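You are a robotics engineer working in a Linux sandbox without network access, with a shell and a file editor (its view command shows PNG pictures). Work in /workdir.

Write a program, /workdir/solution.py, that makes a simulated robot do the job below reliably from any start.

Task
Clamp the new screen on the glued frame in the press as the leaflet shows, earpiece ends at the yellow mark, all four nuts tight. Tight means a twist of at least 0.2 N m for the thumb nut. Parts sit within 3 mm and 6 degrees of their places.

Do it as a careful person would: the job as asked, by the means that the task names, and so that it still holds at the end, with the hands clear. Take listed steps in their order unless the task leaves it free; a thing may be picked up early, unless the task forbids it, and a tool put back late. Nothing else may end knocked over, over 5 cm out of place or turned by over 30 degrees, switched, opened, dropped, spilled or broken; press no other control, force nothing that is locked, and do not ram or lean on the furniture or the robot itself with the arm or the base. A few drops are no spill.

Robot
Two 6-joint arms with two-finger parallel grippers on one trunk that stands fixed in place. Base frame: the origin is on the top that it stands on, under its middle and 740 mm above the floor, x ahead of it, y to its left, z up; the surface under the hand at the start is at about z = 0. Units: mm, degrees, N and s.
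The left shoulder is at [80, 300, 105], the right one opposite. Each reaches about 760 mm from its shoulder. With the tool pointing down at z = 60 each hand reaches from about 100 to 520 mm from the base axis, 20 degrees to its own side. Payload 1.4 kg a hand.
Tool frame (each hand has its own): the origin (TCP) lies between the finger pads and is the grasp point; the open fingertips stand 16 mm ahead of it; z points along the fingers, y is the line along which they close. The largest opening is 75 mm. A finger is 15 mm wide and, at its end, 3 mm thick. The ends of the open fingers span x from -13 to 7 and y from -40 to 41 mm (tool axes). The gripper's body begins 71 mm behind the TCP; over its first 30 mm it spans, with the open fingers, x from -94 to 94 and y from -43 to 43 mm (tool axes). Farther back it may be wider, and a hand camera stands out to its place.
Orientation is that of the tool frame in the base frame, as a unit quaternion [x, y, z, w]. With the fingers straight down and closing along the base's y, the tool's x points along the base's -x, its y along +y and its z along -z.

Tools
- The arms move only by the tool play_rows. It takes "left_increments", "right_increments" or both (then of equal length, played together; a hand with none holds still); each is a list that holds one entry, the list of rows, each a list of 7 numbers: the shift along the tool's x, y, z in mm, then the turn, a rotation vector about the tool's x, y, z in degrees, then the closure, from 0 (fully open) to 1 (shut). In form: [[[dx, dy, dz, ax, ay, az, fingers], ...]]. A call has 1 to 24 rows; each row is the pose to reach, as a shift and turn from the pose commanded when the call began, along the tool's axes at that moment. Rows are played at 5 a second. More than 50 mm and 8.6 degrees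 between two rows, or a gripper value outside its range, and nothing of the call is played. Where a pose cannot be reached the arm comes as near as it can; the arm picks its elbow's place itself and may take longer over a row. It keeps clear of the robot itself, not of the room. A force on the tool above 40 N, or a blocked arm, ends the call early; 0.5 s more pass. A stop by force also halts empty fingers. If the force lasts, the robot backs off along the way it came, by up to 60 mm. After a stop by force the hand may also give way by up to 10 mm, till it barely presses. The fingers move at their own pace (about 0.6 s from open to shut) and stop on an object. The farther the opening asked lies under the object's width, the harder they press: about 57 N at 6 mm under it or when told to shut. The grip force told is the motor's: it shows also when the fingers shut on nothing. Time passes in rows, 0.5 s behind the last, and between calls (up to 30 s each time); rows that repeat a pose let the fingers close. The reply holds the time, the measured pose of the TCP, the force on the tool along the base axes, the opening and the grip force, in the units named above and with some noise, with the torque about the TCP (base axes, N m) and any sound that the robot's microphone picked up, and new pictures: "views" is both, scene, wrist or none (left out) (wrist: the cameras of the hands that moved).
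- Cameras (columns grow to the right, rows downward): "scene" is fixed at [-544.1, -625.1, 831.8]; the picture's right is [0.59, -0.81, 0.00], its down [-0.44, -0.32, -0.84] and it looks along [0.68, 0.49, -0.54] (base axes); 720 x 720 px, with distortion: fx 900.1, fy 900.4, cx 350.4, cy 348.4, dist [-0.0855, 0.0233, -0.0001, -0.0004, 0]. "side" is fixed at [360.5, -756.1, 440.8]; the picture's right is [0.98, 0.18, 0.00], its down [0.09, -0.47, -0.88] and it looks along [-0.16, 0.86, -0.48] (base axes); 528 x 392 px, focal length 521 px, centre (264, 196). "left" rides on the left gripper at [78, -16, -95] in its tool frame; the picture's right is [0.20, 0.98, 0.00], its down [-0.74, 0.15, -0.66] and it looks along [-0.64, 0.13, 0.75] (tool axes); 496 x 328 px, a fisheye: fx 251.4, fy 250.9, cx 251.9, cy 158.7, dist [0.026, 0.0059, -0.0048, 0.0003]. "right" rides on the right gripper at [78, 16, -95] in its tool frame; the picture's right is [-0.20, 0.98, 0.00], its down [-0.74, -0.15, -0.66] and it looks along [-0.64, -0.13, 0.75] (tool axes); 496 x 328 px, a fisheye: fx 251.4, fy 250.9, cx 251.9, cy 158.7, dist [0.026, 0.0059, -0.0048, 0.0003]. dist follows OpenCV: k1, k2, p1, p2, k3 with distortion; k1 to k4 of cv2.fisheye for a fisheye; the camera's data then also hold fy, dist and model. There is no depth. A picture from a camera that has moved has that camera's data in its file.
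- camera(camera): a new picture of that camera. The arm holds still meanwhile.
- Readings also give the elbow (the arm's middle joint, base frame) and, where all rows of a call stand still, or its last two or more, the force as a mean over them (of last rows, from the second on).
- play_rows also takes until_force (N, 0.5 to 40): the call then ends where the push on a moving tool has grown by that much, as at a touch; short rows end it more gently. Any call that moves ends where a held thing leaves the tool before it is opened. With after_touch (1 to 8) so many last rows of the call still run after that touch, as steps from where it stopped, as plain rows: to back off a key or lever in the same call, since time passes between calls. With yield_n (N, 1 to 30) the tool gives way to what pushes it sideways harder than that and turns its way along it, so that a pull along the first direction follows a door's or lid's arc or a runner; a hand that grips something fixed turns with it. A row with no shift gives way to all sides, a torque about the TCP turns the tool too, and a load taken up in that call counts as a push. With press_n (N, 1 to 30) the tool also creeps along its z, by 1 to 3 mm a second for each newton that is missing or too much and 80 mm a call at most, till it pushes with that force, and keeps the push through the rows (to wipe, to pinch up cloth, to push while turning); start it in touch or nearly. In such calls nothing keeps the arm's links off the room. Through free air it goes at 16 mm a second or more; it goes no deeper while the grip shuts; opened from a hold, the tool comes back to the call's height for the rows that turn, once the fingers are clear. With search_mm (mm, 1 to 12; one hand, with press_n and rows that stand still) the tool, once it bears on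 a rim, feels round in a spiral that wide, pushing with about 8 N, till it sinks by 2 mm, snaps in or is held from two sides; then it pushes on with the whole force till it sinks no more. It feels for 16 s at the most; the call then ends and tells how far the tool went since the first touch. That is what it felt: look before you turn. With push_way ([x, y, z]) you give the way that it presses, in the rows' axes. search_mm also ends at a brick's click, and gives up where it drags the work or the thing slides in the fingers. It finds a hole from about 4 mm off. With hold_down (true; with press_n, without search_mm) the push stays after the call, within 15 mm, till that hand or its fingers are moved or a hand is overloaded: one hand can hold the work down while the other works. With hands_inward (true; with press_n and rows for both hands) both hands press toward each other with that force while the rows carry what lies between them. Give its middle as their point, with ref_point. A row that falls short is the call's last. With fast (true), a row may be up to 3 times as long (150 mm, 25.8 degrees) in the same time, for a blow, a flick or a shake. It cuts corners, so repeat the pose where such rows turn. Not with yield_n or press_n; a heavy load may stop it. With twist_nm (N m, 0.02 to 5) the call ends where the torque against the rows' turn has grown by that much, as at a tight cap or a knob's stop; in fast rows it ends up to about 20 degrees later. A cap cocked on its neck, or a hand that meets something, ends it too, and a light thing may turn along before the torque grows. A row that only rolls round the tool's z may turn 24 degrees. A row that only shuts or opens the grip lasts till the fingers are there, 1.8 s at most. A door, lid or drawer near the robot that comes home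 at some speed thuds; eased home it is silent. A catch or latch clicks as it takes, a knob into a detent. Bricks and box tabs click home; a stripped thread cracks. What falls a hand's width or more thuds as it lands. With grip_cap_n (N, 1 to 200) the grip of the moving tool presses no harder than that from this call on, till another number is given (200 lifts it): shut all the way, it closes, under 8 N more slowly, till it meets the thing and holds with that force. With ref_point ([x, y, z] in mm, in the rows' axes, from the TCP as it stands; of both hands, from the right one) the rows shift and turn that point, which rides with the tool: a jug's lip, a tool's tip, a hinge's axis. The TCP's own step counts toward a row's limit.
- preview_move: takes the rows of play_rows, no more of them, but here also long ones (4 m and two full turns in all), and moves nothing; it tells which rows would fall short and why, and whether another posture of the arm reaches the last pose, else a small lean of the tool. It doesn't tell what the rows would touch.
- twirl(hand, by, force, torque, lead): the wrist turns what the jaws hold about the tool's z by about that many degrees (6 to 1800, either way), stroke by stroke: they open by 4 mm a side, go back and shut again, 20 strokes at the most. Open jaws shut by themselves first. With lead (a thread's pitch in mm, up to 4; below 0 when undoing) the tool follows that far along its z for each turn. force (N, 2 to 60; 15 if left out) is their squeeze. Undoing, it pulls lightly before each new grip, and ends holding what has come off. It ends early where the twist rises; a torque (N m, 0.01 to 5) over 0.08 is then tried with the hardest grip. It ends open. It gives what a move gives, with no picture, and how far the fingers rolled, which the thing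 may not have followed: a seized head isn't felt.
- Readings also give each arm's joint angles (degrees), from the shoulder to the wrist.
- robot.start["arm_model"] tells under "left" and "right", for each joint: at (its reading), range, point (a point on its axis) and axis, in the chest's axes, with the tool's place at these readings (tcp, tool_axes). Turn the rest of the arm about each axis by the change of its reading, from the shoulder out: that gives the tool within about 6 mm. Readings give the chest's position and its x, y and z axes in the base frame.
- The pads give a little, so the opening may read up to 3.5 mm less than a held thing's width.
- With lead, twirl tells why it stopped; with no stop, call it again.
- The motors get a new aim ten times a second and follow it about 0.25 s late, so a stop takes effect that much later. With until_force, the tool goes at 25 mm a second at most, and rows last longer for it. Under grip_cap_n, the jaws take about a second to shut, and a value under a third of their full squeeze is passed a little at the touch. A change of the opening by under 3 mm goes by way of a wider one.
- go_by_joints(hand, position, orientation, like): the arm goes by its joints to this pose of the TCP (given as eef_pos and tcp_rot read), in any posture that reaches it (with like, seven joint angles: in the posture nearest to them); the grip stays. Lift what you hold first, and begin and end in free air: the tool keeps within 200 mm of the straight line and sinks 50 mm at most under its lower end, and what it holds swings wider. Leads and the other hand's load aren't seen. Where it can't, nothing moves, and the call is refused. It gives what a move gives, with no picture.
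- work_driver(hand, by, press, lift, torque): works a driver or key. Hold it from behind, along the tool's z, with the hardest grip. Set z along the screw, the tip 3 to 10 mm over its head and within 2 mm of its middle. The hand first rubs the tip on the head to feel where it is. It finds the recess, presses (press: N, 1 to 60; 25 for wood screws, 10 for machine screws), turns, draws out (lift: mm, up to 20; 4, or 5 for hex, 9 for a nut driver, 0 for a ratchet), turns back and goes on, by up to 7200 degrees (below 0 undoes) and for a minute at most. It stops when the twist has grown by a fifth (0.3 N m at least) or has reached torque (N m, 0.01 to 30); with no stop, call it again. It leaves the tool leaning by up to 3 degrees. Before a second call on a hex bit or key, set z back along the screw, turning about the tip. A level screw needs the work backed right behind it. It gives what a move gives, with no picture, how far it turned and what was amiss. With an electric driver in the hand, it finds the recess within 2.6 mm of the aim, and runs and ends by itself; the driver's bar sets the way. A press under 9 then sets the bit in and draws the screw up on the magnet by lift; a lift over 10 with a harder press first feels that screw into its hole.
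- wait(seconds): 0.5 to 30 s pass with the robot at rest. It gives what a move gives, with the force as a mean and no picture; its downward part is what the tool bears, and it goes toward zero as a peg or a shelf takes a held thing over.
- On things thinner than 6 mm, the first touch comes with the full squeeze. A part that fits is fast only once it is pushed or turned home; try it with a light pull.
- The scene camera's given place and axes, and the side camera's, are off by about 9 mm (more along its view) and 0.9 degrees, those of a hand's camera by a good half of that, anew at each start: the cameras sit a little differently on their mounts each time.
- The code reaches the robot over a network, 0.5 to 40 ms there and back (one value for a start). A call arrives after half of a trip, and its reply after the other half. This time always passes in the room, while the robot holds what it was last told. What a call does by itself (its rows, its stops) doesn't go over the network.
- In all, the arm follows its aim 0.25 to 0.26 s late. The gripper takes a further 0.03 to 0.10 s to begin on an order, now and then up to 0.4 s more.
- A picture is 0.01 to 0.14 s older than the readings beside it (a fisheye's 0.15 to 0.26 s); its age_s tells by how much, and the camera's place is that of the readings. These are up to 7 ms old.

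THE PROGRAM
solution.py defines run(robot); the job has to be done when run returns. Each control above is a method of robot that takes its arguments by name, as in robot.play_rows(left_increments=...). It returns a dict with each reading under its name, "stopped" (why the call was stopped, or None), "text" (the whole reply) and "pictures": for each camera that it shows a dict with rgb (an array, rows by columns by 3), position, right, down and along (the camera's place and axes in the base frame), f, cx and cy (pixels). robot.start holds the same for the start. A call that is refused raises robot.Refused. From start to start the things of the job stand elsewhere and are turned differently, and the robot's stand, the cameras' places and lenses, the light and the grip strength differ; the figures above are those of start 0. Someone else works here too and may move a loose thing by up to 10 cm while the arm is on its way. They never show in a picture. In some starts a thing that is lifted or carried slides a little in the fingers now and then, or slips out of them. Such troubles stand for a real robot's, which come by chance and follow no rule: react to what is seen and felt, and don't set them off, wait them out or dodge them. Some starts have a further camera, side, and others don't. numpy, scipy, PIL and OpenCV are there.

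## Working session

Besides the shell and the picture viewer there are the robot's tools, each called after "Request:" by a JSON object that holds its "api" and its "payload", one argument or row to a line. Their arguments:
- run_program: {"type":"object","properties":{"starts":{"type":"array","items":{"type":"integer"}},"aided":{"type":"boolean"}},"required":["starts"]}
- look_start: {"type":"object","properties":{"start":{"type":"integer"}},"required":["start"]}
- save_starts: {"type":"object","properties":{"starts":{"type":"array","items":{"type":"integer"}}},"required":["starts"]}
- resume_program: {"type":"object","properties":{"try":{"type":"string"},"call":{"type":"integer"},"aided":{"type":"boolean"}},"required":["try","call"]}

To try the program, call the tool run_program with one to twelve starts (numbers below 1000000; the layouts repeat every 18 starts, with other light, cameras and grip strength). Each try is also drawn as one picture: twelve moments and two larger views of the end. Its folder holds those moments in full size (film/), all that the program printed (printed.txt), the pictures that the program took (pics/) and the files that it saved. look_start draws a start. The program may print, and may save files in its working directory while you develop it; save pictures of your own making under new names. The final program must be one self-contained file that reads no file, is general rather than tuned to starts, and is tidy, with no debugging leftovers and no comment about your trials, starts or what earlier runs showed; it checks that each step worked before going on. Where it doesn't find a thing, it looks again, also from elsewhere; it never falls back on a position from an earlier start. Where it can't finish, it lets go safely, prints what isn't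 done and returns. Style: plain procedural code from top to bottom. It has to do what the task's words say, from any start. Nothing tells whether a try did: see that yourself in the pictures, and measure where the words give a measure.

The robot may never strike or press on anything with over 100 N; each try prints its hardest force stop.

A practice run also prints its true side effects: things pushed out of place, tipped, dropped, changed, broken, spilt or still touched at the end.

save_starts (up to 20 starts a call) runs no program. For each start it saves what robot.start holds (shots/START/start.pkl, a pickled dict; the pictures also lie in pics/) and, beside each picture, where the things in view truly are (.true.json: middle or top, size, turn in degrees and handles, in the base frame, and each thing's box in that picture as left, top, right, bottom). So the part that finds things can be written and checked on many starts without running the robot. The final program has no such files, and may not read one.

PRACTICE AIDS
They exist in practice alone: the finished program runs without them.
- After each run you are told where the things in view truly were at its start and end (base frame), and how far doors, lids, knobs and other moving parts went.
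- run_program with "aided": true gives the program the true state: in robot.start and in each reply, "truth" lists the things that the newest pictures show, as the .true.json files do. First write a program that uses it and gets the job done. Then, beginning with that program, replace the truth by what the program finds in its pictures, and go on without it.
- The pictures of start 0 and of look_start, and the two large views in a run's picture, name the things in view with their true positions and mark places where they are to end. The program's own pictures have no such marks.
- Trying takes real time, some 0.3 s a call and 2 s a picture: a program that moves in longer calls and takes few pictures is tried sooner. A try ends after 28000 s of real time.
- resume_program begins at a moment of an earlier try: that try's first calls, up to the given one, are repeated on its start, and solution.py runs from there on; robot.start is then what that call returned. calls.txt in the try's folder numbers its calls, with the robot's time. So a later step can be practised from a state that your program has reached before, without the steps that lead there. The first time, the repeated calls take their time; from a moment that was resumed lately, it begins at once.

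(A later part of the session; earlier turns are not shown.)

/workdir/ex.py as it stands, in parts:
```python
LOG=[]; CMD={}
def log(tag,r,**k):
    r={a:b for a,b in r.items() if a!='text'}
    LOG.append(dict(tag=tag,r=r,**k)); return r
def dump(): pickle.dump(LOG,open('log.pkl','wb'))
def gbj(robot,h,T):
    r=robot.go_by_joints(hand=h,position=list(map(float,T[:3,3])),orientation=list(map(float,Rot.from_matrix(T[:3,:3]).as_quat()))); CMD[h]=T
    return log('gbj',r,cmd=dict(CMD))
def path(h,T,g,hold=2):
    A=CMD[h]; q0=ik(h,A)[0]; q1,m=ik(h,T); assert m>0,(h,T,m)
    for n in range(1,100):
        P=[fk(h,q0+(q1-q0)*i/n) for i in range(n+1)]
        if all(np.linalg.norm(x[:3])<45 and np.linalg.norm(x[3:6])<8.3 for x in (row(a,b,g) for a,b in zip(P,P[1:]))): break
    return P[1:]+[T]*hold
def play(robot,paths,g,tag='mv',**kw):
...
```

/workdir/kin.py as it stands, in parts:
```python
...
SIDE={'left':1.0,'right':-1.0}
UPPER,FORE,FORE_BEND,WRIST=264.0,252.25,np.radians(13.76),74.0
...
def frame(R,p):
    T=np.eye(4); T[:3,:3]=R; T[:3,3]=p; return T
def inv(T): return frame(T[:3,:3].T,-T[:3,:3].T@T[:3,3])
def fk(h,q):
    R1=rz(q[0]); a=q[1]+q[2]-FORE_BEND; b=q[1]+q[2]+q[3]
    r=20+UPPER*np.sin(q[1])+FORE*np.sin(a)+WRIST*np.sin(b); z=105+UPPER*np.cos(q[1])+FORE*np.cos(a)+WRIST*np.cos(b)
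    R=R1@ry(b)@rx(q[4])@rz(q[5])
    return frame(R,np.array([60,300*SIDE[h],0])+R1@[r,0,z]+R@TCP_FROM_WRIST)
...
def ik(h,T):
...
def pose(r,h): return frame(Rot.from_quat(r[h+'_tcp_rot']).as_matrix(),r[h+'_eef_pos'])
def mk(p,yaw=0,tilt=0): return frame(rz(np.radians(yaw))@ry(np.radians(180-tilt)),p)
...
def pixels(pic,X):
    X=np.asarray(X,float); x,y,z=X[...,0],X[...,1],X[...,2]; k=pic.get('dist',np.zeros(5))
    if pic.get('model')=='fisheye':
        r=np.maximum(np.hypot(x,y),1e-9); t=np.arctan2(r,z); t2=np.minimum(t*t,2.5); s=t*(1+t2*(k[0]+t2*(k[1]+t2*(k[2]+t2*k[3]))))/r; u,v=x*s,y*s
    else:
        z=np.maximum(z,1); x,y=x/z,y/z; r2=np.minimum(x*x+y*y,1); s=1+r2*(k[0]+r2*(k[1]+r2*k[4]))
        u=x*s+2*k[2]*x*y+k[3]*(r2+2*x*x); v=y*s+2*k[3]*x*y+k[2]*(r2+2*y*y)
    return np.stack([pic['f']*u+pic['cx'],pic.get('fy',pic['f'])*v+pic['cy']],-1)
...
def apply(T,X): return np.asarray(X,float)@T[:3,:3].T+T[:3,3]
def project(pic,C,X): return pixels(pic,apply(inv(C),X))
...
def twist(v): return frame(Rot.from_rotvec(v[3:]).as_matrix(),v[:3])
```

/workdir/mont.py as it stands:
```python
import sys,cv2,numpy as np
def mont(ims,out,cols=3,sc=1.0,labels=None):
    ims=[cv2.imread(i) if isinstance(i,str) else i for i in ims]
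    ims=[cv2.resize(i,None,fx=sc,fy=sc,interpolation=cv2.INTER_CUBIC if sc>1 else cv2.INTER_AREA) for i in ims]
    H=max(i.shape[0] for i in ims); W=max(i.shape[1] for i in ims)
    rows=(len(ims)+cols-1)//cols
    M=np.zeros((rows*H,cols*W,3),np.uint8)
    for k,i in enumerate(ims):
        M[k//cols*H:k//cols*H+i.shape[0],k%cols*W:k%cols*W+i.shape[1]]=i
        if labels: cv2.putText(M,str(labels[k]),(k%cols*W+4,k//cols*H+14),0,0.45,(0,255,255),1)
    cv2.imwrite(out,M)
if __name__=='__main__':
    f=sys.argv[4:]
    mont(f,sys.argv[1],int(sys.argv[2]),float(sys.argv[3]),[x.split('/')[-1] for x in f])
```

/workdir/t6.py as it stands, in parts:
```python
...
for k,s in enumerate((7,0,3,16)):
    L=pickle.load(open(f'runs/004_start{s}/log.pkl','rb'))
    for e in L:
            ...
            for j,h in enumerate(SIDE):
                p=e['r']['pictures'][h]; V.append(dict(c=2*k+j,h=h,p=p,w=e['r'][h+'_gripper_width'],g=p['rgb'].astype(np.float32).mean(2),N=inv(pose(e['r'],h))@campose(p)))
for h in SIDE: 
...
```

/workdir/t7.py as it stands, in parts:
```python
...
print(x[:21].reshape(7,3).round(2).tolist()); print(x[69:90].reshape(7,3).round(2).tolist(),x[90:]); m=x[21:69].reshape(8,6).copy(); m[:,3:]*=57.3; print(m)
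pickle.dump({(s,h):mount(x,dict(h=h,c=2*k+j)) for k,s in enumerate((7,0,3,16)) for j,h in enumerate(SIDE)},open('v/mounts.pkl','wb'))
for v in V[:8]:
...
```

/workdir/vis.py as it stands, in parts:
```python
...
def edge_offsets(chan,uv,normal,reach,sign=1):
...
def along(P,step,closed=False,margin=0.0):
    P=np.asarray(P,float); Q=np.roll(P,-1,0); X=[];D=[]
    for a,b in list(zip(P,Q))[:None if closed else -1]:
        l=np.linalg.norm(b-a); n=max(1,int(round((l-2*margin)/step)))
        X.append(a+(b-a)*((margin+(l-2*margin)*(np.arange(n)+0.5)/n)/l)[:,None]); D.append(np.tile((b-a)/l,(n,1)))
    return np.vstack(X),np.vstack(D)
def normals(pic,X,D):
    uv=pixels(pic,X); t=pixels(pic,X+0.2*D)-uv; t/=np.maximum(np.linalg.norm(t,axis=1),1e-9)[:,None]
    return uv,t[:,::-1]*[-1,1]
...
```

```bash
cd /workdir; cat >> vis.py <<'E'
FINGER=np.array([[-49.48,2.33,-35.28],[-7.16,-0.09,12.26],[6.97,0.23,16.0],[7.13,2.94,15.88],[7.37,7.66,-11.76],[7.26,24.41,-51.64],[6.15,25.3,-58.02]])
FINGER_ODD=np.array([[0,-0.17,0],[1.28,0,1.47],[0,0,0],[0,0,0],[0.21,-0.24,0],[0.06,-1.22,2.26],[-0.64,-0.48,0]])
def finger_line(h,sg,w): return (FINGER+sg*SIDE[h]*FINGER_ODD+[0,w/2,0])*[1,sg,1]
def free_mask(pic,h,M,w,grow=3):
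    m=np.zeros(pic['rgb'].shape[:2],np.uint8); Mi=inv(M)
    for sg in(-1,1):
        P=finger_line(h,sg,w); P=np.vstack([P,P[-1]+[0,0,-16],P[0]+[0,0,-45]])
        cv2.fillPoly(m,[np.round(pixels(pic,apply(Mi,along(P,3,True)[0]))).astype(np.int32)],1)
    P=np.array([[7,-65,-62],[7,65,-62],[7,65,-110],[7,-65,-110.]])
    cv2.fillPoly(m,[np.round(pixels(pic,apply(Mi,along(P,3,True)[0]))).astype(np.int32)],1)
    m=cv2.dilate(m,cv2.getStructuringElement(cv2.MORPH_ELLIPSE,(2*grow+1,2*grow+1)))
    m[:2]=m[-2:]=1; m[:,:2]=m[:,-2:]=1
    v,u=np.indices(m.shape); m[np.hypot(u-pic['cx'],v-pic['cy'])>272]=1
    return m==0
def inside(mask,uv):
    u=np.round(uv).astype(int); ok=(u[:,0]>=0)&(u[:,0]<mask.shape[1])&(u[:,1]>=0)&(u[:,1]<mask.shape[0])
    return ok&mask[np.clip(u[:,1],0,mask.shape[0]-1),np.clip(u[:,0],0,mask.shape[1]-1)]
def rect_edges(cx,cy,a,b,z,step,margin):
    return along([[cx-a,cy-b,z],[cx+a,cy-b,z],[cx+a,cy+b,z],[cx-a,cy+b,z]],step,True,margin)
def ring(c,r,n):
    a=(np.arange(n)+0.5)*2*np.pi/n; return np.asarray(c)+r*np.c_[np.cos(a),np.sin(a),0*a],np.c_[-np.sin(a),np.cos(a),0*a]
E
cat > t8.py <<'E'
from vis import *
from mont import mont
np.set_printoptions(precision=2,suppress=True,linewidth=160)
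MO=pickle.load(open('v/mounts.pkl','rb')); V=[]
for s in(7,0,3,16):
    L=pickle.load(open(f'runs/004_start{s}/log.pkl','rb'))
    pad=[t for t in L[0]['r']['truth'] if t['name']=='bed pad'][0]['centre']; O=np.array([pad[0]-90,pad[1]-200,0.])
    prev=None
    for e in L:
        if e['tag']=='press':
            (h,p),=e['r']['pictures'].items(); T=pose(e['r'],h); I=p['rgb'].astype(np.float32); g=I.mean(2)
            V.append(dict(s=s,h=h,p=p,T=T,O=O,C=frame(np.eye(3),-O)@T@MO[s,h],free=free_mask(p,h,MO[s,h],75),cmd=e['cmd'][h],prev=prev['cmd'][h],
              ch=[np.log(g+12)*60,np.minimum(I[...,0],I[...,1])-I[...,2],-np.log(g+12)*60]))
        prev=e
# geometry: px,py,z, a,b, label cy,a,b, hole x,y,yend,r
g0=np.array([0,0,22,70,100,87,27,7,35.5,53,69,3.2,0,0.])
def unit(n,a,b,m):
    f=(np.arange(n)+.5)/n*2-1; f=f*m; o=np.ones(n)
    return f,o
def rect(cx,cy,a,b,z,na,nb,m):
    fa=((np.arange(na)+.5)/na*2-1)*(a-m); fb=((np.arange(nb)+.5)/nb*2-1)*(b-m)
    X=np.r_[np.c_[fa,0*fa-b],np.c_[0*fb+a,fb],np.c_[-fa,0*fa+b],np.c_[0*fb-a,-fb]]+[cx,cy]
    D=np.repeat([[1,0,0],[0,1,0],[-1,0,0],[0,-1,0]],[na,nb,na,nb],0); return np.c_[X,np.full(len(X),z)],D
def geom(g):
    px,py,z,a,b,ly,la,lb,hx,hy,he,hr,b1,b2=g
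    parts=[(rect(px,py,a,b,z,16,22,6),0),(rect(px,py+ly,la,lb,z,12,4,2),1),(rect(-90,200,29+b1,62+b1,19,6,14,9),0),(rect(0,200,29+b2,62+b2,22,6,14,9),0)]
    parts+=[(ring([px+x,py+y,z],hr,8),2) for x,y in[(hx,hy),(-hx,hy),(hx,-hy),(-hx,-hy),(0,he),(0,-he)]]
    return np.vstack([p[0][0] for p in parts]),np.vstack([p[0][1] for p in parts]),np.concatenate([np.full(len(p[0][0]),p[1]) for p in parts])
def observe(v,C,g,reach):
    X,D,K=geom(g); Ci=inv(C); uv,n=normals(v['p'],apply(Ci,X),D@Ci[:3,:3].T); o=np.zeros(len(X)); st=o.copy()
    for k in range(3): o[K==k],st[K==k]=edge_offsets(v['ch'][k],uv[K==k],n[K==k],reach,1)
    t=uv+o[:,None]*n; return t,n,(st>np.array([6,15,6])[K])&inside(v['free'],uv)&inside(v['free'],t),o
def resid(v,C,X,ob): return ((project(v['p'],C,X)-ob[0])*ob[1]).sum(1)[ob[2]]
E6=np.diag([1e-3]*3+[1e-5]*3)
def fitcam(v,C,g,reaches):
    X=geom(g)[0]
    for reach in reaches:
        ob=observe(v,C,g,reach); r0=resid(v,C,X,ob); J=np.array([(resid(v,C@twist(e),X,ob)-r0)/e.sum() for e in E6]).T; d=np.zeros(6)
        for _ in range(6):
            w=1/(1+((r0+J@d)/max(reach/5,.4))**2); d=np.linalg.solve(J.T@(J*w[:,None])+np.diag([.02]*3+[500]*3),-J.T@(w*r0))
        C=C@twist(d)
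    ob=observe(v,C,g,2); return C,(ob[2]&(np.abs(ob[3])<0.8)).sum()
def coarse(v,g):
    X,D,K=geom(g); Ci=inv(v['C']); uv,n=normals(v['p'],apply(Ci,X),D@Ci[:3,:3].T)
    G=[cv2.GaussianBlur(c,(0,0),1.5) for c in v['ch']]; G=[np.dstack([cv2.Sobel(c,-1,1,0),cv2.Sobel(c,-1,0,1)])/8*v['free'][...,None] for c in G]
    best=[]
    Xc=apply(Ci,X)
    for a in np.arange(-8,8.1,.7):
      for b in np.arange(-8,8.1,.7):
        for c in(-4,-2,0,2,4):
            R=Rot.from_rotvec([a,b,c],degrees=True).as_matrix(); u=np.round(pixels(v['p'],Xc@R)).astype(int); u=np.clip(u,0,[495,327])
            best.append((sum(np.clip(-(G[k][u[K==k,1],u[K==k,0]]*n[K==k]).sum(1),-5,5).sum() for k in range(3)),R))
    return v['C']@frame(max(best,key=lambda b:b[0])[1],[0,0,0])
if __name__=='__main__':
    g=g0.copy()
    for v in V: v['E'],v['n']=fitcam(v,coarse(v,g),g,(8,6,4,3,3))
    print([v['n'] for v in V])
    for it in range(7):
        H=np.eye(len(g))*1e-3; bb=np.zeros(len(g)); X=geom(g)[0]; Xs=[geom(g+e*1e-3)[0] for e in np.eye(len(g))]
        for v in V:
            v['E'],v['n']=fitcam(v,v['E'],g,(4,3) if it<3 else (2,))
            if v['n']<40: continue
            ob=observe(v,v['E'],g,4 if it<3 else 2); r0=resid(v,v['E'],X,ob); w=1/(1+(r0/(1 if it<3 else .4))**2)
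            A=np.array([(resid(v,v['E']@twist(e),X,ob)-r0)/e.sum() for e in E6]).T; B=np.array([(resid(v,v['E'],x,ob)-r0)/1e-3 for x in Xs]).T
            B=B-A@np.linalg.solve(A.T@(A*w[:,None]),A.T@(B*w[:,None])); H+=B.T@(B*w[:,None]); bb+=B.T@(w*r0)
        g=g-np.linalg.solve(H,bb); print(g)
    print([int(v['n']) for v in V])
    pickle.dump((g,[{k:x for k,x in v.items() if k not in('ch',)} for v in V]),open('v/press.pkl','wb'))
    ims=[]
    for v in V[3::16]:
        im=cv2.cvtColor(v['p']['rgb'],cv2.COLOR_RGB2BGR).copy(); im[~v['free'],0]=120; im=cv2.resize(im,None,fx=2,fy=2)
        for u in project(v['p'],v['E'],geom(g)[0]): cv2.circle(im,(int(u[0]*2+1),int(u[1]*2+1)),1,(0,0,255),-1)
        ims.append(im)
    mont(ims[:4],'v/a.png',2,1)
E
time python3 t8.py
```

```text
[np.int64(128), np.int64(113), np.int64(121), np.int64(141), np.int64(146), np.int64(127), np.int64(120), np.int64(109), np.int64(97), np.int64(87), np.int64(75), np.int64(85), np.int64(131), np.int64(129), np.int64(143), np.int64(100), np.int64(108), np.int64(82), np.int64(83), np.int64(85), np.int64(81), np.int64(88), np.int64(74), np.int64(86), np.int64(83), np.int64(97), np.int64(135), np.int64(117), np.int64(125), np.int64(105), np.int64(96), np.int64(86), np.int64(85), np.int64(82), np.int64(85), np.int64(72), np.int64(149), np.int64(127), np.int64(133), np.int64(127), np.int64(116), np.int64(79), np.int64(73), np.int64(76), np.int64(84), np.int64(67), np.int64(77), np.int64(70), np.int64(100), np.int64(102), np.int64(115), np.int64(96), np.int64(141), np.int64(123), np.int64(100), np.int64(126), np.int64(100), np.int64(86), np.int64(91), np.int64(77), np.int64(146), np.int64(137), np.int64(135), np.int64(150), np.int64(130), np.int64(110), np.int64(76), np.int64(88), np.int64(96), np.int64(75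), np.int64(95), np.int64(89), np.int64(96), np.int64(129), np.int64(127), np.int64(110), np.int64(94), np.int64(107), np.int64(104), np.int64(98), np.int64(85), np.int64(85), np.int64(73), np.int64(111), np.int64(164), np.int64(107), np.int64(98), np.int64(103), np.int64(120), np.int64(107), np.int64(84), np.int64(91), np.int64(79), np.int64(88), np.int64(101), np.int64(98)]
[ -0.24  -4.01  24.04  68.46 100.    88.55  29.81   6.98  35.37  52.26  68.49   2.65   0.6    0.75]
[-0.25 -4.8  24.54 68.16 99.97 88.77 29.87  6.95 35.44 51.99 68.39  2.74  0.7   0.83]
[-0.23 -5.   24.65 68.12 99.99 88.81 29.86  6.95 35.48 51.91 68.39  2.78  0.74  0.87]
[-0.25 -4.95 24.64 68.1  99.99 88.82 29.86  6.94 35.48 51.88 68.37  2.81  0.71  0.81]
[-0.26 -4.92 24.62 68.09 99.98 88.81 29.85  6.94 35.49 51.87 68.36  2.82  0.69  0.77]
[-0.26 -4.89 24.61 68.08 99.98 88.81 29.85  6.94 35.49 51.86 68.36  2.83  0.68  0.76]
[-0.27 -4.88 24.61 68.08 99.97 88.81 29.85  6.94 35.49 51.85 68.36  2.83  0.68  0.75]
[176, 172, 179, 219, 210, 210, 189, 176, 145, 139, 146, 143, 182, 182, 190, 175, 150, 131, 131, 128, 120, 133, 105, 142, 145, 149, 190, 200, 186, 170, 145, 128, 128, 139, 139, 118, 208, 181, 179, 170, 191, 125, 118, 126, 130, 101, 114, 87, 159, 177, 179, 161, 219, 219, 183, 199, 143, 145, 144, 132, 197, 192, 191, 202, 195, 170, 135, 142, 137, 123, 139, 138, 131, 189, 203, 157, 151, 155, 159, 152, 126, 155, 151, 162, 216, 158, 135, 157, 172, 159, 144, 148, 132, 136, 143, 141]
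real	0m27.583s
user	0m27.126s
sys	0m0.570s
```

View /workdir/v/a.png

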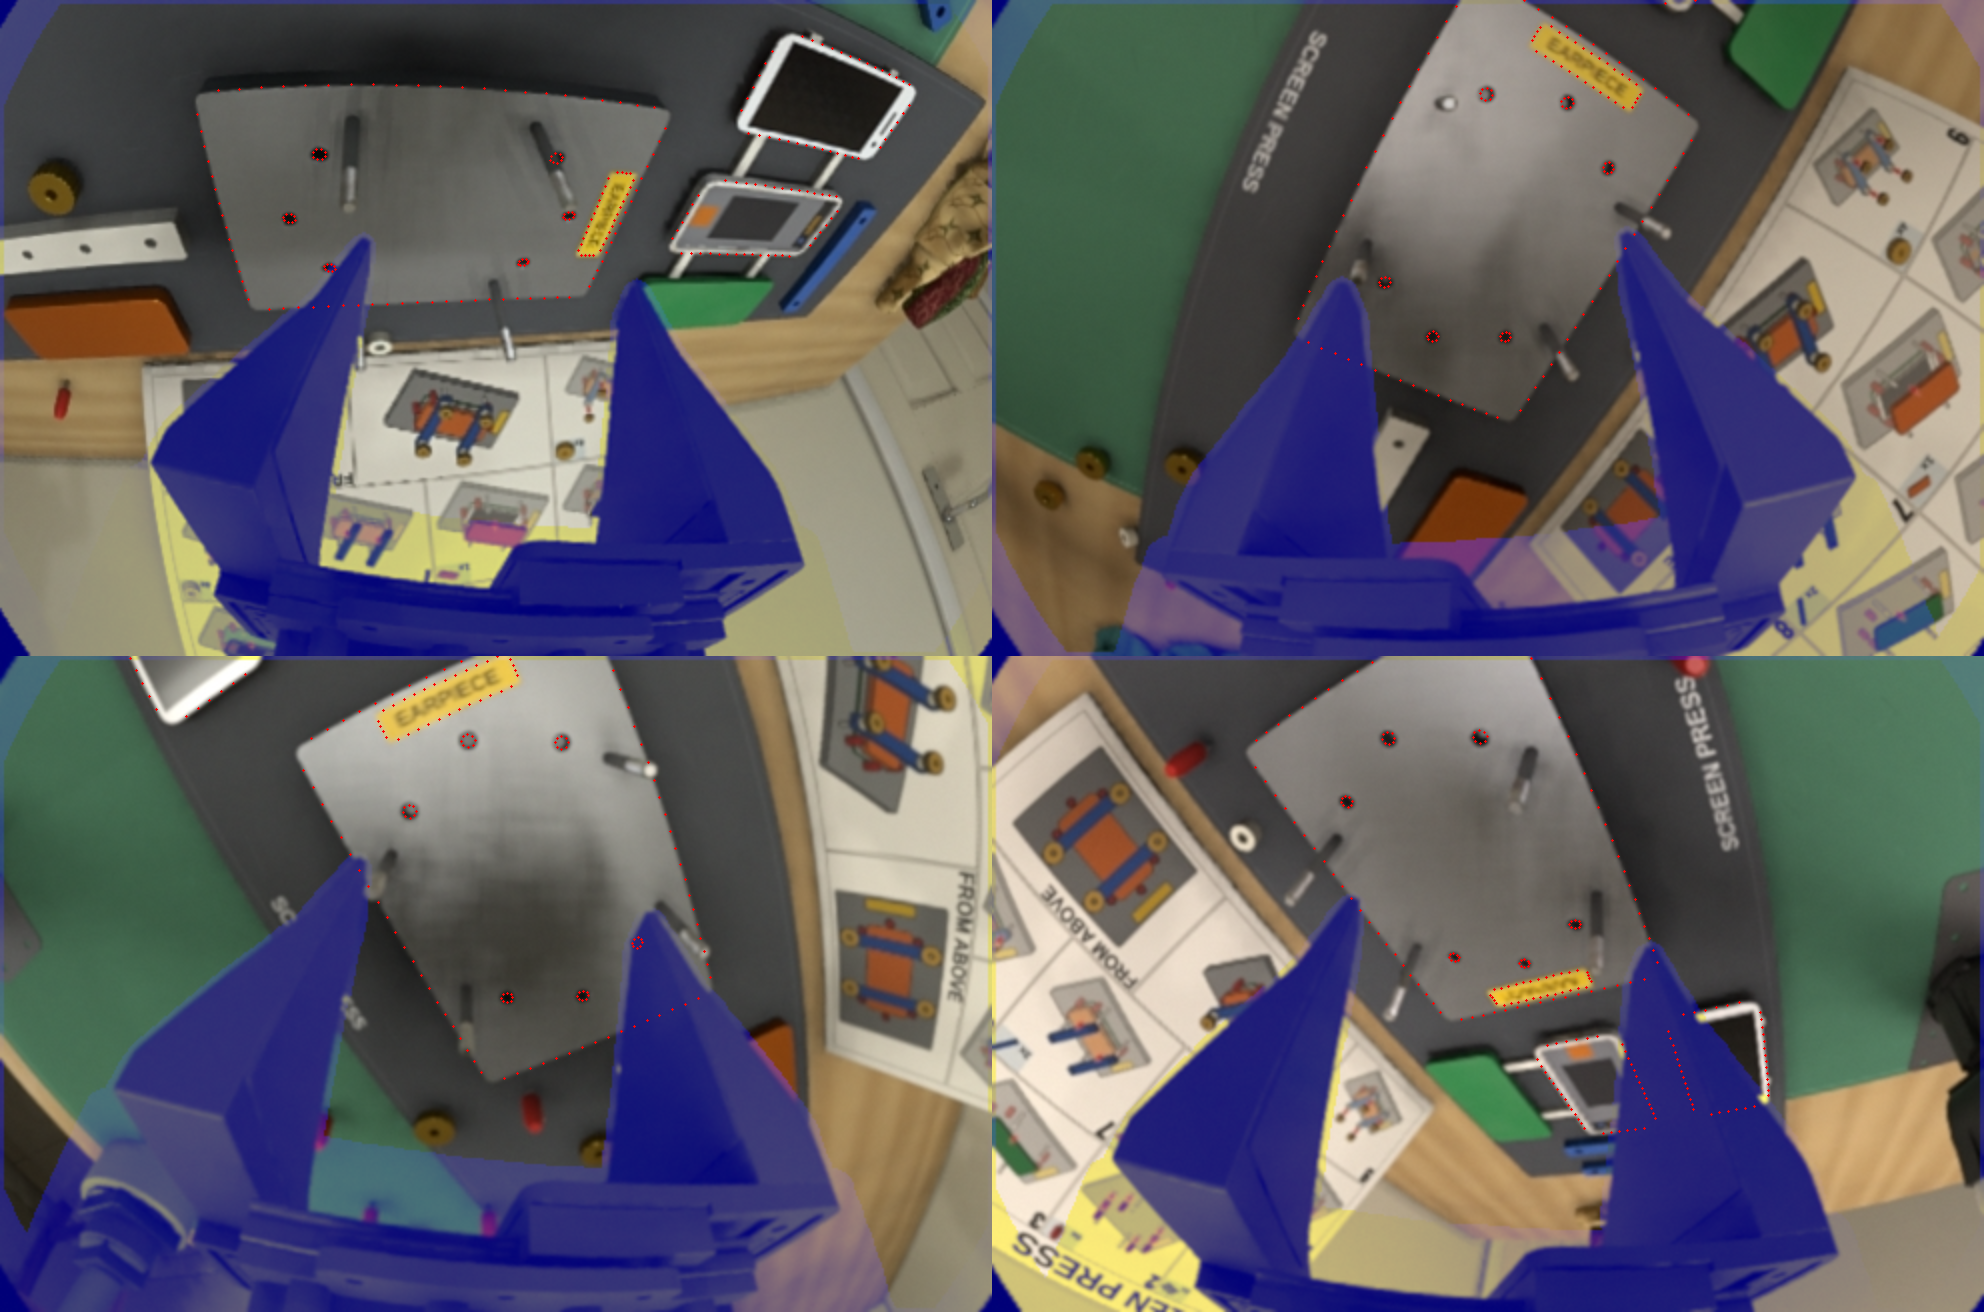

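```bash
cd /workdir; cat > t9.py <<'E'
from vis import *
np.set_printoptions(precision=2,suppress=True,linewidth=160)
g,V=pickle.load(open('v/press.pkl','rb')); MO=pickle.load(open('v/mounts.pkl','rb'))
for key in [(7,'left'),(0,'right'),(3,'left')]:
    print(key)
    for v in V:
        if (v['s'],v['h'])!=key: continue
        Tt=frame(np.eye(3),v['O'])@v['E']@inv(MO[key]); q=ik(v['h'],v['T'])[0]; qt=ik(v['h'],Tt)[0]; qc=ik(v['h'],v['cmd'])[0]; qp=ik(v['h'],v['prev'])[0]
        print(np.degrees(q).round(0),np.degrees(qt-q),''.join('+' if a>0 else '-' for a in qc-qp),(Tt-v['T'])[:3,3].round(1),np.degrees(q-qc).round(1))
E
python3 t9.py
```

```text
(7, 'left')
[ -37.   28.   65.   83.   -2. -113.] [ 0.86  2.07 -2.49  3.15 -0.83  1.87] -+-+-- [ 1.6  9.2 -4.8] [ 0.3 -0.3 -0.3  0.4  0.4  0.5]
[-40.  19.  79.  76.  -4. -90.] [ 1.12  2.13 -2.17  2.98 -0.73  2.06] --+--+ [ 2.9 10.1 -4.8] [ 0.4  0.5 -0.2  0.3  0.5 -0.3]
[-41.  25.  69.  81.  -7. -89.] [ 1.14  2.1  -2.46  3.08 -0.6   2.14] -+-+-+ [ 3.  10.3 -3.6] [ 0.4 -0.9  0.9 -0.6  0.7 -0.2]
[-47.  28.  68.  83. -18. -46.] [ 1.18  2.16 -2.61  2.82 -0.58  2.28] -+-+-+ [ 5.3  9.6 -1.1] [ 0.2 -0.4  0.1  0.   0.3 -0.3]
[-45.  26.  70.  82. -11. -31.] [ 0.76  2.44 -2.67  2.95 -0.72  1.99] +-+-++ [ 3.9  7.5 -1.9] [-0.   0.6 -0.2 -0.1 -0.6 -0.2]
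[-36.  24.  72.  78.  -4. -29.] [ 0.56  2.56 -2.98  3.19 -0.73  1.82] +-+-++ [ 2.5  6.7 -2.3] [-0.   0.8 -0.5  0.5 -0.3 -0.2]
[-39.  22.  73.  78.  -4. -20.] [ 0.95  2.63 -2.94  3.13 -0.62  1.98] --++++ [ 4.4  8.1 -2.3] [ 0.   0.8 -0.4 -0.3 -0.5 -0.8]
[-29.  22.  74.  79.   8.   6.] [ 0.24  2.71 -3.45  3.46 -0.79  1.41] ++++++ [ 2.1  4.3 -0.7] [-0.2 -1.   0.1 -0.7 -0.5 -0.4]
[-40.  11.  92.  63.  -8.  19.] [ 0.89  2.34 -2.16  2.72 -0.31  1.92] --+--+ [ 3.4  6.9 -3.2] [ 0.2  0.5 -0.4  0.5  0.7 -0.3]
[-39.  18.  81.  74.  -1.  56.] [ 0.39  2.29 -2.7   3.38 -0.65  1.65] ++-+++ [ 1.6  5.1 -1. ] [-0.2 -0.5  0.9 -0.5 -0.1 -0.2]
[-41.  13.  92.  63.  -7.  76.] [ 0.78  2.26 -2.06  2.98 -0.41  1.7 ] --+--+ [ 2.4  6.5 -4.5] [ 0.1  0.9 -0.8  0.7  0.4 -0.3]
[-48.  27.  71.  81. -16.  81.] [ 0.75  2.46 -2.71  3.29 -0.65  1.58] -+-+-+ [ 3.9  6.  -2.8] [ 0.3 -0.5  0.5 -0.4  0.7 -0.3]
(0, 'right')
[ 44.  44.  41.  84. -12. -58.] [-0.73  2.47 -3.87  3.32 -0.72 -0.75] ++-+-- [ 1.5 -4.2 -2.9] [-0.1 -0.4 -0.2  0.3  0.2  0.7]
[ 53.  26.  74.  61.   2. -30.] [-1.27  1.6  -1.67  2.32 -1.56 -1.48] +-+-++ [ 3.1 -5.8 -5. ] [-0.4  0.9 -0.6  0.5 -0.7 -0.5]
[ 45.  41.  47.  78. -11.   8.] [-0.79  3.13 -4.97  4.09 -0.73 -1.07] -+-+-+ [ 2.9 -4.  -2.1] [ 0.1 -1.   1.1 -0.8  0.3 -0.2]
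[54. 41. 47. 81.  7. 31.] [-1.31  2.72 -3.74  3.29 -1.14 -1.33] +-++++ [ 5.  -6.4 -4.4] [-0.4  0.7  0.3 -0.5 -0.4 -0.3]
[53. 37. 56. 70.  5. 53.] [-1.08  1.79 -1.96  2.36 -1.   -1.56] --+--+ [ 3.2 -6.8 -5.7] [ 0.2  0.7 -0.   0.1  0.3 -0.4]
[44. 45. 40. 83. -8. 80.] [-1.04  1.84 -2.45  2.57 -0.77 -1.37] -+-+-+ [ 2.7 -6.9 -4.1] [ 0.1 -0.8  0.8 -0.4  0.4 -0.6]
[ 41.  45.  47.  78. -15.  85.] [-1.14  1.66 -1.93  2.4  -1.   -1.55] --+--+ [ 2.5 -7.2 -4.2] [ 0.2  0.9 -0.4  0.2  0.6 -0.6]
[ 41.  44.  46.  82. -18.  91.] [-1.32  1.87 -2.23  2.58 -0.85 -1.47] +--+-+ [ 4.4 -7.9 -4.4] [-0.1  1.8 -0.9  0.5  0.4 -0.5]
[ 43.  45.  39.  83. -13.  92.] [-1.47  2.43 -3.56  3.34 -1.02 -1.49] ++-+++ [ 5.3 -8.6 -4.1] [-0.4 -0.4 -1.1  0.5 -0.6 -0.7]
[ 43.  44.  47.  79. -11.  95.] [-1.14  1.61 -1.87  2.42 -0.94 -1.58] --+-++ [ 2.3 -7.6 -4.5] [ 0.   1.  -0.7  0.4 -0.2 -0.4]
[ 51.  40.  49.  79.   2. 102.] [-1.28  1.23 -0.95  1.83 -0.86 -1.54] +-+-++ [ 3.5 -8.7 -6.6] [-0.2  1.1 -0.  -0.  -0.5 -0.5]
[ 47.  46.  42.  82.  -4. 112.] [-1.07  1.41 -1.64  2.3  -0.75 -1.38] -+-+-+ [ 2.1 -7.8 -5.1] [ 0.3 -0.5  0.4 -0.3  0.4 -0.2]
(3, 'left')
[ -20.   -6.  113.   58.   18. -110.] [-0.85 -1.33  0.98 -0.95 -2.73 -2.33] --+-+- [ 1.2  2.8 -1.1] [ 0.2  0.7 -0.5  0.4 -0.4  0.5]
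[ -22.   21.   82.   81.   17. -107.] [-0.64 -2.24  2.76 -2.59 -2.43 -2.33] -+-+-+ [ 0.1  3.  -2.6] [ 0.2 -0.9  0.9 -0.7  0.2 -0.4]
[ -28.   21.   78.   83.    8. -104.] [-0.71 -1.98  2.49 -2.39 -2.41 -2.31] ---+-+ [ 1.4  2.2 -1.6] [ 0.1 -0.1  0.2 -0.2  0.3 -0.5]
[-39.   4.  97.  72.  -4. -89.] [-0.61 -1.07  0.78 -1.04 -1.99 -2.17] --+--+ [3.2 0.7 1.4] [ 0.4  0.9 -0.8  0.3  0.7  0. ]
[-45.   8.  93.  76. -10. -31.] [-0.9  -1.01  0.88 -1.57 -1.94 -2.41] -+-+-+ [ 2.4 -2.9  0.5] [ 0.3 -0.7  0.7 -0.5  0.6 -0.3]
[-34.   8.  93.  73.  -4. -28.] [-1.02 -1.12  0.96 -1.53 -1.98 -2.25] +-+-++ [ 1.7 -2.4  0.7] [-0.1  0.8 -0.2  0.2 -0.3 -0.4]
[-34.  20.  79.  82.  -3. -20.] [-0.99 -1.15  1.25 -1.94 -2.02 -2.24] -+-+++ [ 2.1 -2.9 -0.3] [ 0.1 -0.9  1.1 -0.5 -0.2 -0.6]
[-37.   6.  93.  75.  -3. -18.] [-0.94 -0.91  0.87 -1.57 -2.05 -2.42] --+--+ [ 2.3 -2.3 -0. ] [ 0.2  0.7 -0.5  0.5  0.1 -0.3]
[-39.  -5. 108.  62.  -8.  20.] [-1.29 -0.73  0.35 -0.9  -2.04 -2.76] --+--+ [ 0.  -3.   2.8] [ 0.2  0.6 -0.5  0.5  0.5 -0.4]
[-37.   3.  99.  71.  -1.  58.] [-1.74 -0.84  0.53 -1.02 -2.09 -2.95] ++-+++ [-1.8 -3.7  3. ] [-0.2 -0.3  0.6 -0.3 -0.5 -0.5]
[-25.  10.  91.  79.   9.  75.] [-1.41 -1.14  0.96 -1.39 -1.9  -2.64] ++-+++ [-1.  -2.1  2. ] [-0.1 -0.4  0.5 -0.1 -0.5 -0.5]
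[-49.  11.  92.  76. -16.  81.] [-1.39 -0.42  0.35 -0.72 -1.71 -3.04] -++--+ [-2.2 -3.1  3.1] [ 0.2 -0.4 -0.6  0.4  0.7 -0.4]
```

```bash
cd /workdir; cat > t10.py <<'E'
from vis import *
from scipy.optimize import least_squares
np.set_printoptions(precision=2,suppress=True,linewidth=200)
g,V=pickle.load(open('v/press.pkl','rb')); MO=pickle.load(open('v/mounts.pkl','rb'))
def grav(q):
    a=q[1]+q[2]-FORE_BEND; b=q[1]+q[2]+q[3]; T=fk('left',np.r_[0,q[1:]]); c=apply(T,[-35,0,-120])-[60,300,0]
    r2=20+UPPER*np.sin(q[1]); r3=r2+FORE*np.sin(a)
    return np.array([0,(c[0]-20+0.8*(r2-20)+.5*(r3-20))/600,(c[0]-r2+0.5*(r3-r2))/400,(c[0]-r3)/100,c[1]/100,0])
def model(x,v):
    q=v['q']; d=x[:6]+x[6:12]*grav(q)+x[12:18]*v['dir']+x[30:36]*(q-v['qm'])
    return twist(x[18:24]*[1,1,1,1/57.3,1/57.3,1/57.3])@fk(v['h'],q+np.radians(d))@twist(x[24:30]*[1,1,1,1/57.3,1/57.3,1/57.3])
for name,use in [('off',[1,0,0,0,0,0]),('off+mount',[1,0,0,0,1,0]),('off+grav',[1,1,0,0,0,0]),('off+back',[1,0,1,0,0,0]),('off+base',[1,0,0,1,0,0]),('off+scale',[1,0,0,0,0,1]),('off+grav+back',[1,1,1,0,0,0]),('off+grav+back+mount',[1,1,1,0,1,0]),('all',[1,1,1,1,1,1])]:
  R=[];X=[]
  for key in MO:
    W=[v for v in V if (v['s'],v['h'])==key]
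    for v in W:
        v['Tt']=frame(np.eye(3),v['O'])@v['E']@inv(MO[key]); v['q']=ik(v['h'],v['T'])[0]; v['dir']=np.sign(ik(v['h'],v['cmd'])[0]-v['q'])
    for v in W: v['qm']=np.mean([w['q'] for w in W],0)
    sig=np.repeat(use,6)*np.r_[[3]*6,[1]*6,[.3]*6,2,2,2,.5,.5,.5,2,2,2,1,1,1,[1]*6]+1e-5
    def rr(x):
        o=[]
        for v in W:
            T=model(x,v); o.append(np.r_[(T-v['Tt'])[:3,3],Rot.from_matrix(T[:3,:3]@v['Tt'][:3,:3].T).as_rotvec(degrees=True)])
        return np.array(o)
    x=least_squares(lambda z:np.r_[(rr(z*sig)/[.3,.3,.3,.1,.1,.1]).ravel(),z],np.zeros(36)).x*sig; R.append(rr(x)); X.append(x)
  print(name,np.sqrt((np.vstack(R)**2).mean(0)))
  if name in('off+grav+back+mount',): print(np.array(X)[:,np.repeat(use,6)>0])
E
python3 t10.py
```

```text
off [1.08 1.83 0.95 0.21 0.26 0.17]
off+mount [0.73 0.86 0.93 0.2  0.2  0.16]
off+grav [0.92 1.5  0.8  0.29 0.16 0.17]
off+back [0.98 1.6  0.78 0.21 0.25 0.14]
off+base [0.92 1.51 0.63 0.14 0.2  0.16]
off+scale [1.02 1.52 0.76 0.21 0.2  0.19]
off+grav+back [0.74 1.24 0.67 0.29 0.17 0.12]
off+grav+back+mount [0.47 0.62 0.67 0.2  0.16 0.11]
[[ 0.71  2.65 -4.68  3.39 -0.63  1.61 -0.   -0.43  2.06  0.45 -0.94  0.   -0.18 -0.08  0.01  0.01 -0.1  -0.02 -1.75 -0.25  1.44  0.12 -0.17  0.23]
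 [ 0.11 -0.26  5.48 -1.75 -0.93 -0.49  0.   -0.1  -3.82  0.53 -0.44 -0.   -0.08 -0.03 -0.01  0.02  0.01 -0.2  -1.93 -0.14 -3.16 -0.35 -0.13 -0.03]
 [ 1.68 -0.38  1.71  0.7   2.45 -2.06 -0.    0.11 -1.21  0.22  0.51  0.   -0.1  -0.05  0.02 -0.05 -0.03  0.01 -2.05 -0.08  1.34  0.07 -0.16 -0.21]
 [-0.98  2.1  -3.67  1.89 -0.94 -1.03  0.   -0.44  2.31  0.68 -0.09  0.   -0.13 -0.07 -0.03 -0.   -0.02 -0.06 -2.15  0.18 -1.39 -0.05 -0.06 -0.15]
 [-1.19 -1.43  4.46 -1.61 -2.15 -2.35 -0.    0.25 -3.28  1.06  1.66  0.   -0.1  -0.06 -0.06 -0.08 -0.02  0.04 -2.14 -0.1  -0.66  0.22 -0.01 -0.24]
 [ 1.52 -0.9   7.54 -4.13  0.25 -3.56 -0.   -0.62 -4.57  0.02  0.93 -0.    0.02 -0.08 -0.08 -0.09  0.09 -0.18 -2.07 -0.46 -2.56 -0.35  0.09 -0.31]
 [ 0.02  0.12  1.69  0.86 -1.05 -0.71  0.    0.16 -1.86  0.36  0.79  0.   -0.12 -0.03  0.03 -0.01 -0.03  0.13 -2.16 -0.29  0.08  0.19 -0.02 -0.02]
 [-0.59  1.77 -0.35  1.84 -0.89 -2.84 -0.   -0.73 -1.12  0.72  0.32  0.   -0.19 -0.08 -0.04 -0.07 -0.04 -0.03 -2.05  0.28  1.99 -0.16 -0.05 -0.37]]
all [0.36 0.35 0.28 0.1  0.1  0.09]
```

```bash
cd /workdir; cat >> kin.py <<'E'
def jacobian(h,q):
    T=fk(h,q); J=np.zeros((6,6))
    for i in range(6):
        U=fk(h,q+np.eye(6)[i]*1e-5); S=U[:3,:3]@T[:3,:3].T
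        J[:,i]=np.r_[U[:3,3]-T[:3,3],S[2,1],S[0,2],S[1,0]]/1e-5
    return J
E
cat > t11.py <<'E'
from vis import *
np.set_printoptions(precision=2,suppress=True,linewidth=200)
for s in(7,0,3,16):
  L=pickle.load(open(f'runs/004_start{s}/log.pkl','rb'))
  for h in SIDE:
    A=[];B=[];S=[];tags=[];prev=None
    for e in L:
        if 'cmd' in e and h in e['cmd']:
            qc=ik(h,e['cmd'][h])[0]
            if prev is not None and np.abs(qc-prev).max()>1e-6:
                r=e['r']; q=ik(h,pose(r,h))[0]; J=jacobian(h,q); J[:3]/=1000
                A.append(np.degrees(qc-q)); B.append(J.T@np.r_[r.get(h+'_mean force',r[h+'_ft_force']),r[h+'_ft_torque']]); S.append(np.degrees(qc-prev)); tags.append(e['tag'])
            prev=qc
    A,B,S=map(np.array,(A,B,S)); hy=np.array(tags)=='hyst'
    k=[np.polyfit(A[:,j],B[:,j],1)[0]*57.3 for j in range(6)]; c=[np.corrcoef(A[:,j],B[:,j])[0,1] for j in range(6)]
    print(s,h,'K',np.round(k),'corr',np.round(c,2),'\n   big+',np.array([np.median(A[(S[:,j]>3),j]) for j in range(6)]),'big-',np.array([np.median(A[(S[:,j]<-3),j]) for j in range(6)]),'\n   hy max',A[hy].max(0),'min',A[hy].min(0))
E
python3 t11.py
```

```text
7 left K [-18.   8. -33.  24.   1.  -3.] corr [-0.45  0.45 -0.68  0.56  0.04 -0.41] 
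   big+ [0.04 0.55 0.42 0.37 0.4  0.29] big- [-0.28 -0.51 -0.58 -0.51 -0.65 -0.52] 
   hy max [0.26 0.49 0.51 0.42 0.34 0.38] min [-0.29 -0.85 -0.67 -0.51  0.21 -0.38]
7 right K [-16.   7. -26.  15.  -1.  -5.] corr [-0.38  0.31 -0.61  0.27 -0.09 -0.47] 
   big+ [0.11 0.85 0.41 0.31 0.53 0.3 ] big- [-0.21 -0.68 -0.91 -0.27 -0.43 -0.41] 
   hy max [0.45 0.5  0.62 0.55 0.45 0.58] min [-0.25 -0.75 -0.85 -0.3   0.31 -0.23]
0 left K [ -8.  10. -31.  25.  -1.  -2.] corr [-0.26  0.66 -0.85  0.62 -0.04 -0.37] 
   big+ [0.21 0.83 0.58 0.54 0.51 0.45] big- [-0.21 -0.73 -0.94 -0.58 -0.28 -0.51] 
   hy max [0.43 0.53 0.53 0.45 0.47 0.42] min [-0.15 -0.72 -0.69 -0.35  0.29 -0.3 ]
0 right K [  6.   9. -20.  18.  -2.  -4.] corr [ 0.2   0.49 -0.49  0.33 -0.13 -0.38] 
   big+ [0.33 0.56 0.53 0.39 0.44 0.42] big- [-0.19 -0.79 -0.55 -0.36 -0.34 -0.63] 
   hy max [0.29 0.5  0.69 0.39 0.24 0.41] min [-0.57 -0.85 -0.84 -0.39  0.09 -0.71]
3 left K [-11.  13. -36.  23.   1.  -2.] corr [-0.22  0.69 -0.86  0.59  0.04 -0.3 ] 
   big+ [0.05 0.71 0.64 0.49 0.36 0.39] big- [-0.27 -0.66 -0.66 -0.37 -0.57 -0.54] 
   hy max [0.14 0.62 0.79 0.54 0.24 0.12] min [-0.38 -0.72 -0.82 -0.6   0.08 -0.54]
3 right K [ -4.  14. -34.  27.  -1.  -2.] corr [-0.09  0.69 -0.81  0.66 -0.1  -0.26] 
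   big+ [0.18 0.77 0.55 0.54 0.4  0.39] big- [-0.19 -0.75 -0.72 -0.51 -0.45 -0.44] 
   hy max [ 0.25  0.62  0.68  0.38 -0.35  0.38] min [-0.24 -0.76 -0.78 -0.63 -0.45 -0.47]
16 left K [ -6.  12. -35.  32.  -3.  -1.] corr [-0.17  0.63 -0.81  0.66 -0.24 -0.08] 
   big+ [0.19 0.78 0.65 0.47 0.54 0.42] big- [-0.26 -0.85 -0.94 -0.6  -0.56 -0.37] 
   hy max [ 0.41  0.67  0.62  0.25 -0.24  0.5 ] min [-0.27 -0.63 -0.62 -0.46 -0.39 -0.41]
16 right K [ -7.  10. -36.  28.  -0.  -2.] corr [-0.32  0.54 -0.76  0.64 -0.04 -0.29] 
   big+ [0.37 0.68 0.48 0.44 0.44 0.58] big- [-0.22 -0.76 -0.62 -0.33 -0.46 -0.45] 
   hy max [ 0.29  0.57  0.68  0.33 -0.44  0.44] min [-0.56 -0.81 -0.51 -0.61 -0.61 -0.66]
```

```bash
cd /workdir
cat kin.py ex.py > solution.py; cat >> solution.py <<'E'
LAG=np.radians([.25,.7,.62,.45,.42,.42])
def run(robot):
    r=log('start',robot.start); rng=np.random.default_rng(1)
    pad=[t for t in r['truth'] if t['name']=='bed pad'][0]['centre']
    P=np.array([pad[0]-90,pad[1]-205,24.])
    home={h:mk([330,320*SIDE[h],150],0,10) for h in SIDE}
    for h in SIDE: gbj(robot,h,home[h])
    play(robot,{h:path(h,mk([380,400*SIDE[h],260],25*SIDE[h],60),0) for h in SIDE},0,'fing',views='wrist')
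    play(robot,{h:[CMD[h]]*5 for h in SIDE},.66,'fing',views='wrist')
    play(robot,{h:path(h,home[h],0) for h in SIDE},0)
    play(robot,{'right':path('right',mk([290,-70,165],90,45),0)},0)
    for yaw,g in((0,0),(0,0.8),(-50,0.8),(-95,0),(-130,0.8),(60,0)):
        play(robot,{'left':path('left',mk([290,100,125],yaw,0),g,4),'right':[CMD['right']]},g,'side',views='both')
    play(robot,{h:path(h,home[h],0) for h in SIDE},0)
    for h in SIDE:
      for k in range(10):
        T=mk([rng.uniform(280,400),rng.uniform(60,200)*SIDE[h],100],rng.uniform(-70,0)*SIDE[h],rng.uniform(10,25))
        U=T.copy(); U[:3,3]+=[rng.uniform(-5,5),rng.uniform(-5,5),30]
        if ik(h,U)[1]<3: continue
        r=play(robot,{h:path(h,U,0,0)},0)
        q=ik(h,pose(r,h))[0]; qt=ik(h,T)[0]; s=np.clip((qt-q)/np.radians(.15),-1,1)
        qc=qt+s*LAG
        r=play(robot,{h:[fk(h,q+(qt-q)*f+s*LAG) for f in(.35,.7,.9,1)]},0,'fine',k=None) if 0 else play(robot,{h:[fk(h,q+(qt-q)*f+s*LAG) for f in(.35,.7,.9,1)]},0,'fine')
        LOG[-1].update(T=T,it=0,h=h)
        for it in range(1,5):
            q=ik(h,pose(r,h))[0]; e=qt-q; lag=qc-q
            for j in range(6):
                if abs(e[j])<np.radians([.03,.05,.06,.06,.1,.15][j]): continue
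                qc[j]=qt[j]+np.sign(e[j])*max(np.sign(e[j])*lag[j],0.7*LAG[j])
            r=play(robot,{h:[fk(h,qc)]},0,'fine'); LOG[-1].update(T=T,it=it,h=h)
      play(robot,{h:path(h,home[h],0)},0)
    h='left'
    for tilt in(0,30):
        play(robot,{h:path(h,mk([P[0],P[1],110],-90,tilt),1)},1)
        for z in(70,55,50,47,44,41,38,35,32,29,26,23,35,50,110):
            play(robot,{h:path(h,mk([P[0],P[1],z],-90,tilt),1,1)},1,'touch')
    dump()
E
```

```text
(no output)
```

Request:
{"api": "run_program", "payload": {
  "starts": [12,8],
  "aided": true
}}

```text
start 12: the program ran to its end; ended at 184 s after 168 calls; force stops 0; side effects: none; picture: runs/005_start12/film.png
truly, at the start (base frame, mm): bed pad middle [480.0, 305.0, 18.0], turned -90.0 degrees; glued frame middle [390.0, 305.0, 19.0], turned -90.0 degrees; new screen middle [300.0, 305.0, 17.0], turned -90.0 degrees; pressure plate middle [497.0, -161.0, 14.0], turned 88.0 degrees; stop peg middle [300.0, -253.0, 25.0], turned 0.0 degrees; stop peg middle [457.0, -245.0, 25.0], turned 135.0 degrees; stop peg middle [356.0, -122.0, 25.0], turned -55.0 degrees; stop peg middle [223.0, 148.0, 17.0], turned 129.0 degrees; stop peg middle [439.0, -23.0, 25.0], turned -108.0 degrees; stop peg middle [196.0, -104.0, 17.0], turned 77.0 degrees; clamp bar middle [390.0, 405.0, 13.0], turned -90.0 degrees; clamp bar middle [390.0, 455.0, 13.0], turned -90.0 degrees; nylon spacer middle [205.0, -323.0, 5.0], turned -80.0 degrees; nylon spacer middle [126.0, -214.0, 5.0], turned -176.0 degrees; nylon spacer middle [433.0, -279.0, 13.0], turned 24.0 degrees; nylon spacer middle [284.0, 35.0, 13.0], turned -18.0 degrees
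truly, at the end (base frame, mm): bed pad middle [480.0, 305.0, 18.0], turned -90.0 degrees; glued frame middle [390.0, 305.0, 19.0], turned -90.0 degrees; new screen middle [300.0, 305.0, 17.0], turned -90.0 degrees; pressure plate middle [497.0, -161.0, 14.0], turned 88.0 degrees; stop peg middle [300.0, -253.0, 25.0], turned 0.0 degrees; stop peg middle [457.0, -245.0, 25.0], turned 135.0 degrees; stop peg middle [356.0, -122.0, 25.0], turned -55.0 degrees; stop peg middle [223.0, 148.0, 17.0], turned 129.0 degrees; stop peg middle [439.0, -23.0, 25.0], turned -108.0 degrees; stop peg middle [196.0, -104.0, 17.0], turned 77.0 degrees; clamp bar middle [390.0, 405.0, 13.0], turned -90.0 degrees; clamp bar middle [390.0, 455.0, 13.0], turned -90.0 degrees; nylon spacer middle [205.0, -323.0, 5.0], turned -80.0 degrees; nylon spacer middle [126.0, -214.0, 5.0], turned -176.0 degrees; nylon spacer middle [433.0, -279.0, 13.0], turned 24.0 degrees; nylon spacer middle [284.0, 35.0, 13.0], turned -18.0 degrees

start 8: the program ran to its end; ended at 187 s after 168 calls; force stops 0; side effects: none; picture: runs/005_start8/film.png
truly, at the start (base frame, mm): bed pad middle [480.0, 305.0, 18.0], turned -90.0 degrees; glued frame middle [390.0, 305.0, 19.0], turned -90.0 degrees; new screen middle [300.0, 305.0, 17.0], turned -90.0 degrees; pressure plate middle [474.0, -106.0, 14.0], turned -100.0 degrees; stop peg middle [297.0, 192.0, 25.0], turned -145.0 degrees; stop peg middle [483.0, 27.0, 25.0], turned -146.0 degrees; stop peg middle [246.0, 114.0, 17.0], turned 23.0 degrees; stop peg middle [205.0, 107.0, 17.0], turned 16.0 degrees; stop peg middle [378.0, -78.0, 25.0], turned 1.0 degrees; stop peg middle [227.0, -309.0, 17.0], turned 165.0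 degrees; clamp bar middle [390.0, 405.0, 13.0], turned -90.0 degrees; clamp bar middle [502.0, 457.0, 13.0], turned 75.0 degrees; nylon spacer middle [172.0, -216.0, 5.0], turned 37.0 degrees; nylon spacer middle [574.0, -180.0, 5.0], turned -50.0 degrees; nylon spacer middle [299.0, 79.0, 13.0], turned 158.0 degrees; nylon spacer middle [299.0, -3.0, 13.0], turned -176.0 degrees
truly, at the end (base frame, mm): bed pad middle [480.0, 305.0, 18.0], turned -90.0 degrees; glued frame middle [390.0, 305.0, 19.0], turned -90.0 degrees; new screen middle [300.0, 305.0, 17.0], turned -90.0 degrees; pressure plate middle [474.0, -106.0, 14.0], turned -100.0 degrees; stop peg middle [297.0, 192.0, 25.0], turned -145.0 degrees; stop peg middle [483.0, 27.0, 25.0], turned -146.0 degrees; stop peg middle [246.0, 114.0, 17.0], turned 23.0 degrees; stop peg middle [205.0, 107.0, 17.0], turned 16.0 degrees; stop peg middle [378.0, -78.0, 25.0], turned 1.0 degrees; stop peg middle [227.0, -309.0, 17.0], turned 165.0 degrees; clamp bar middle [390.0, 405.0, 13.0], turned -90.0 degrees; clamp bar middle [502.0, 457.0, 13.0], turned 75.0 degrees; nylon spacer middle [172.0, -216.0, 5.0], turned 37.0 degrees; nylon spacer middle [299.0, 79.0, 13.0], turned 158.0 degrees; nylon spacer middle [299.0, -3.0, 13.0], turned -176.0 degrees; thumb nut middle [261.0, -30.0, 15.0], turned 2.0 degrees
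```

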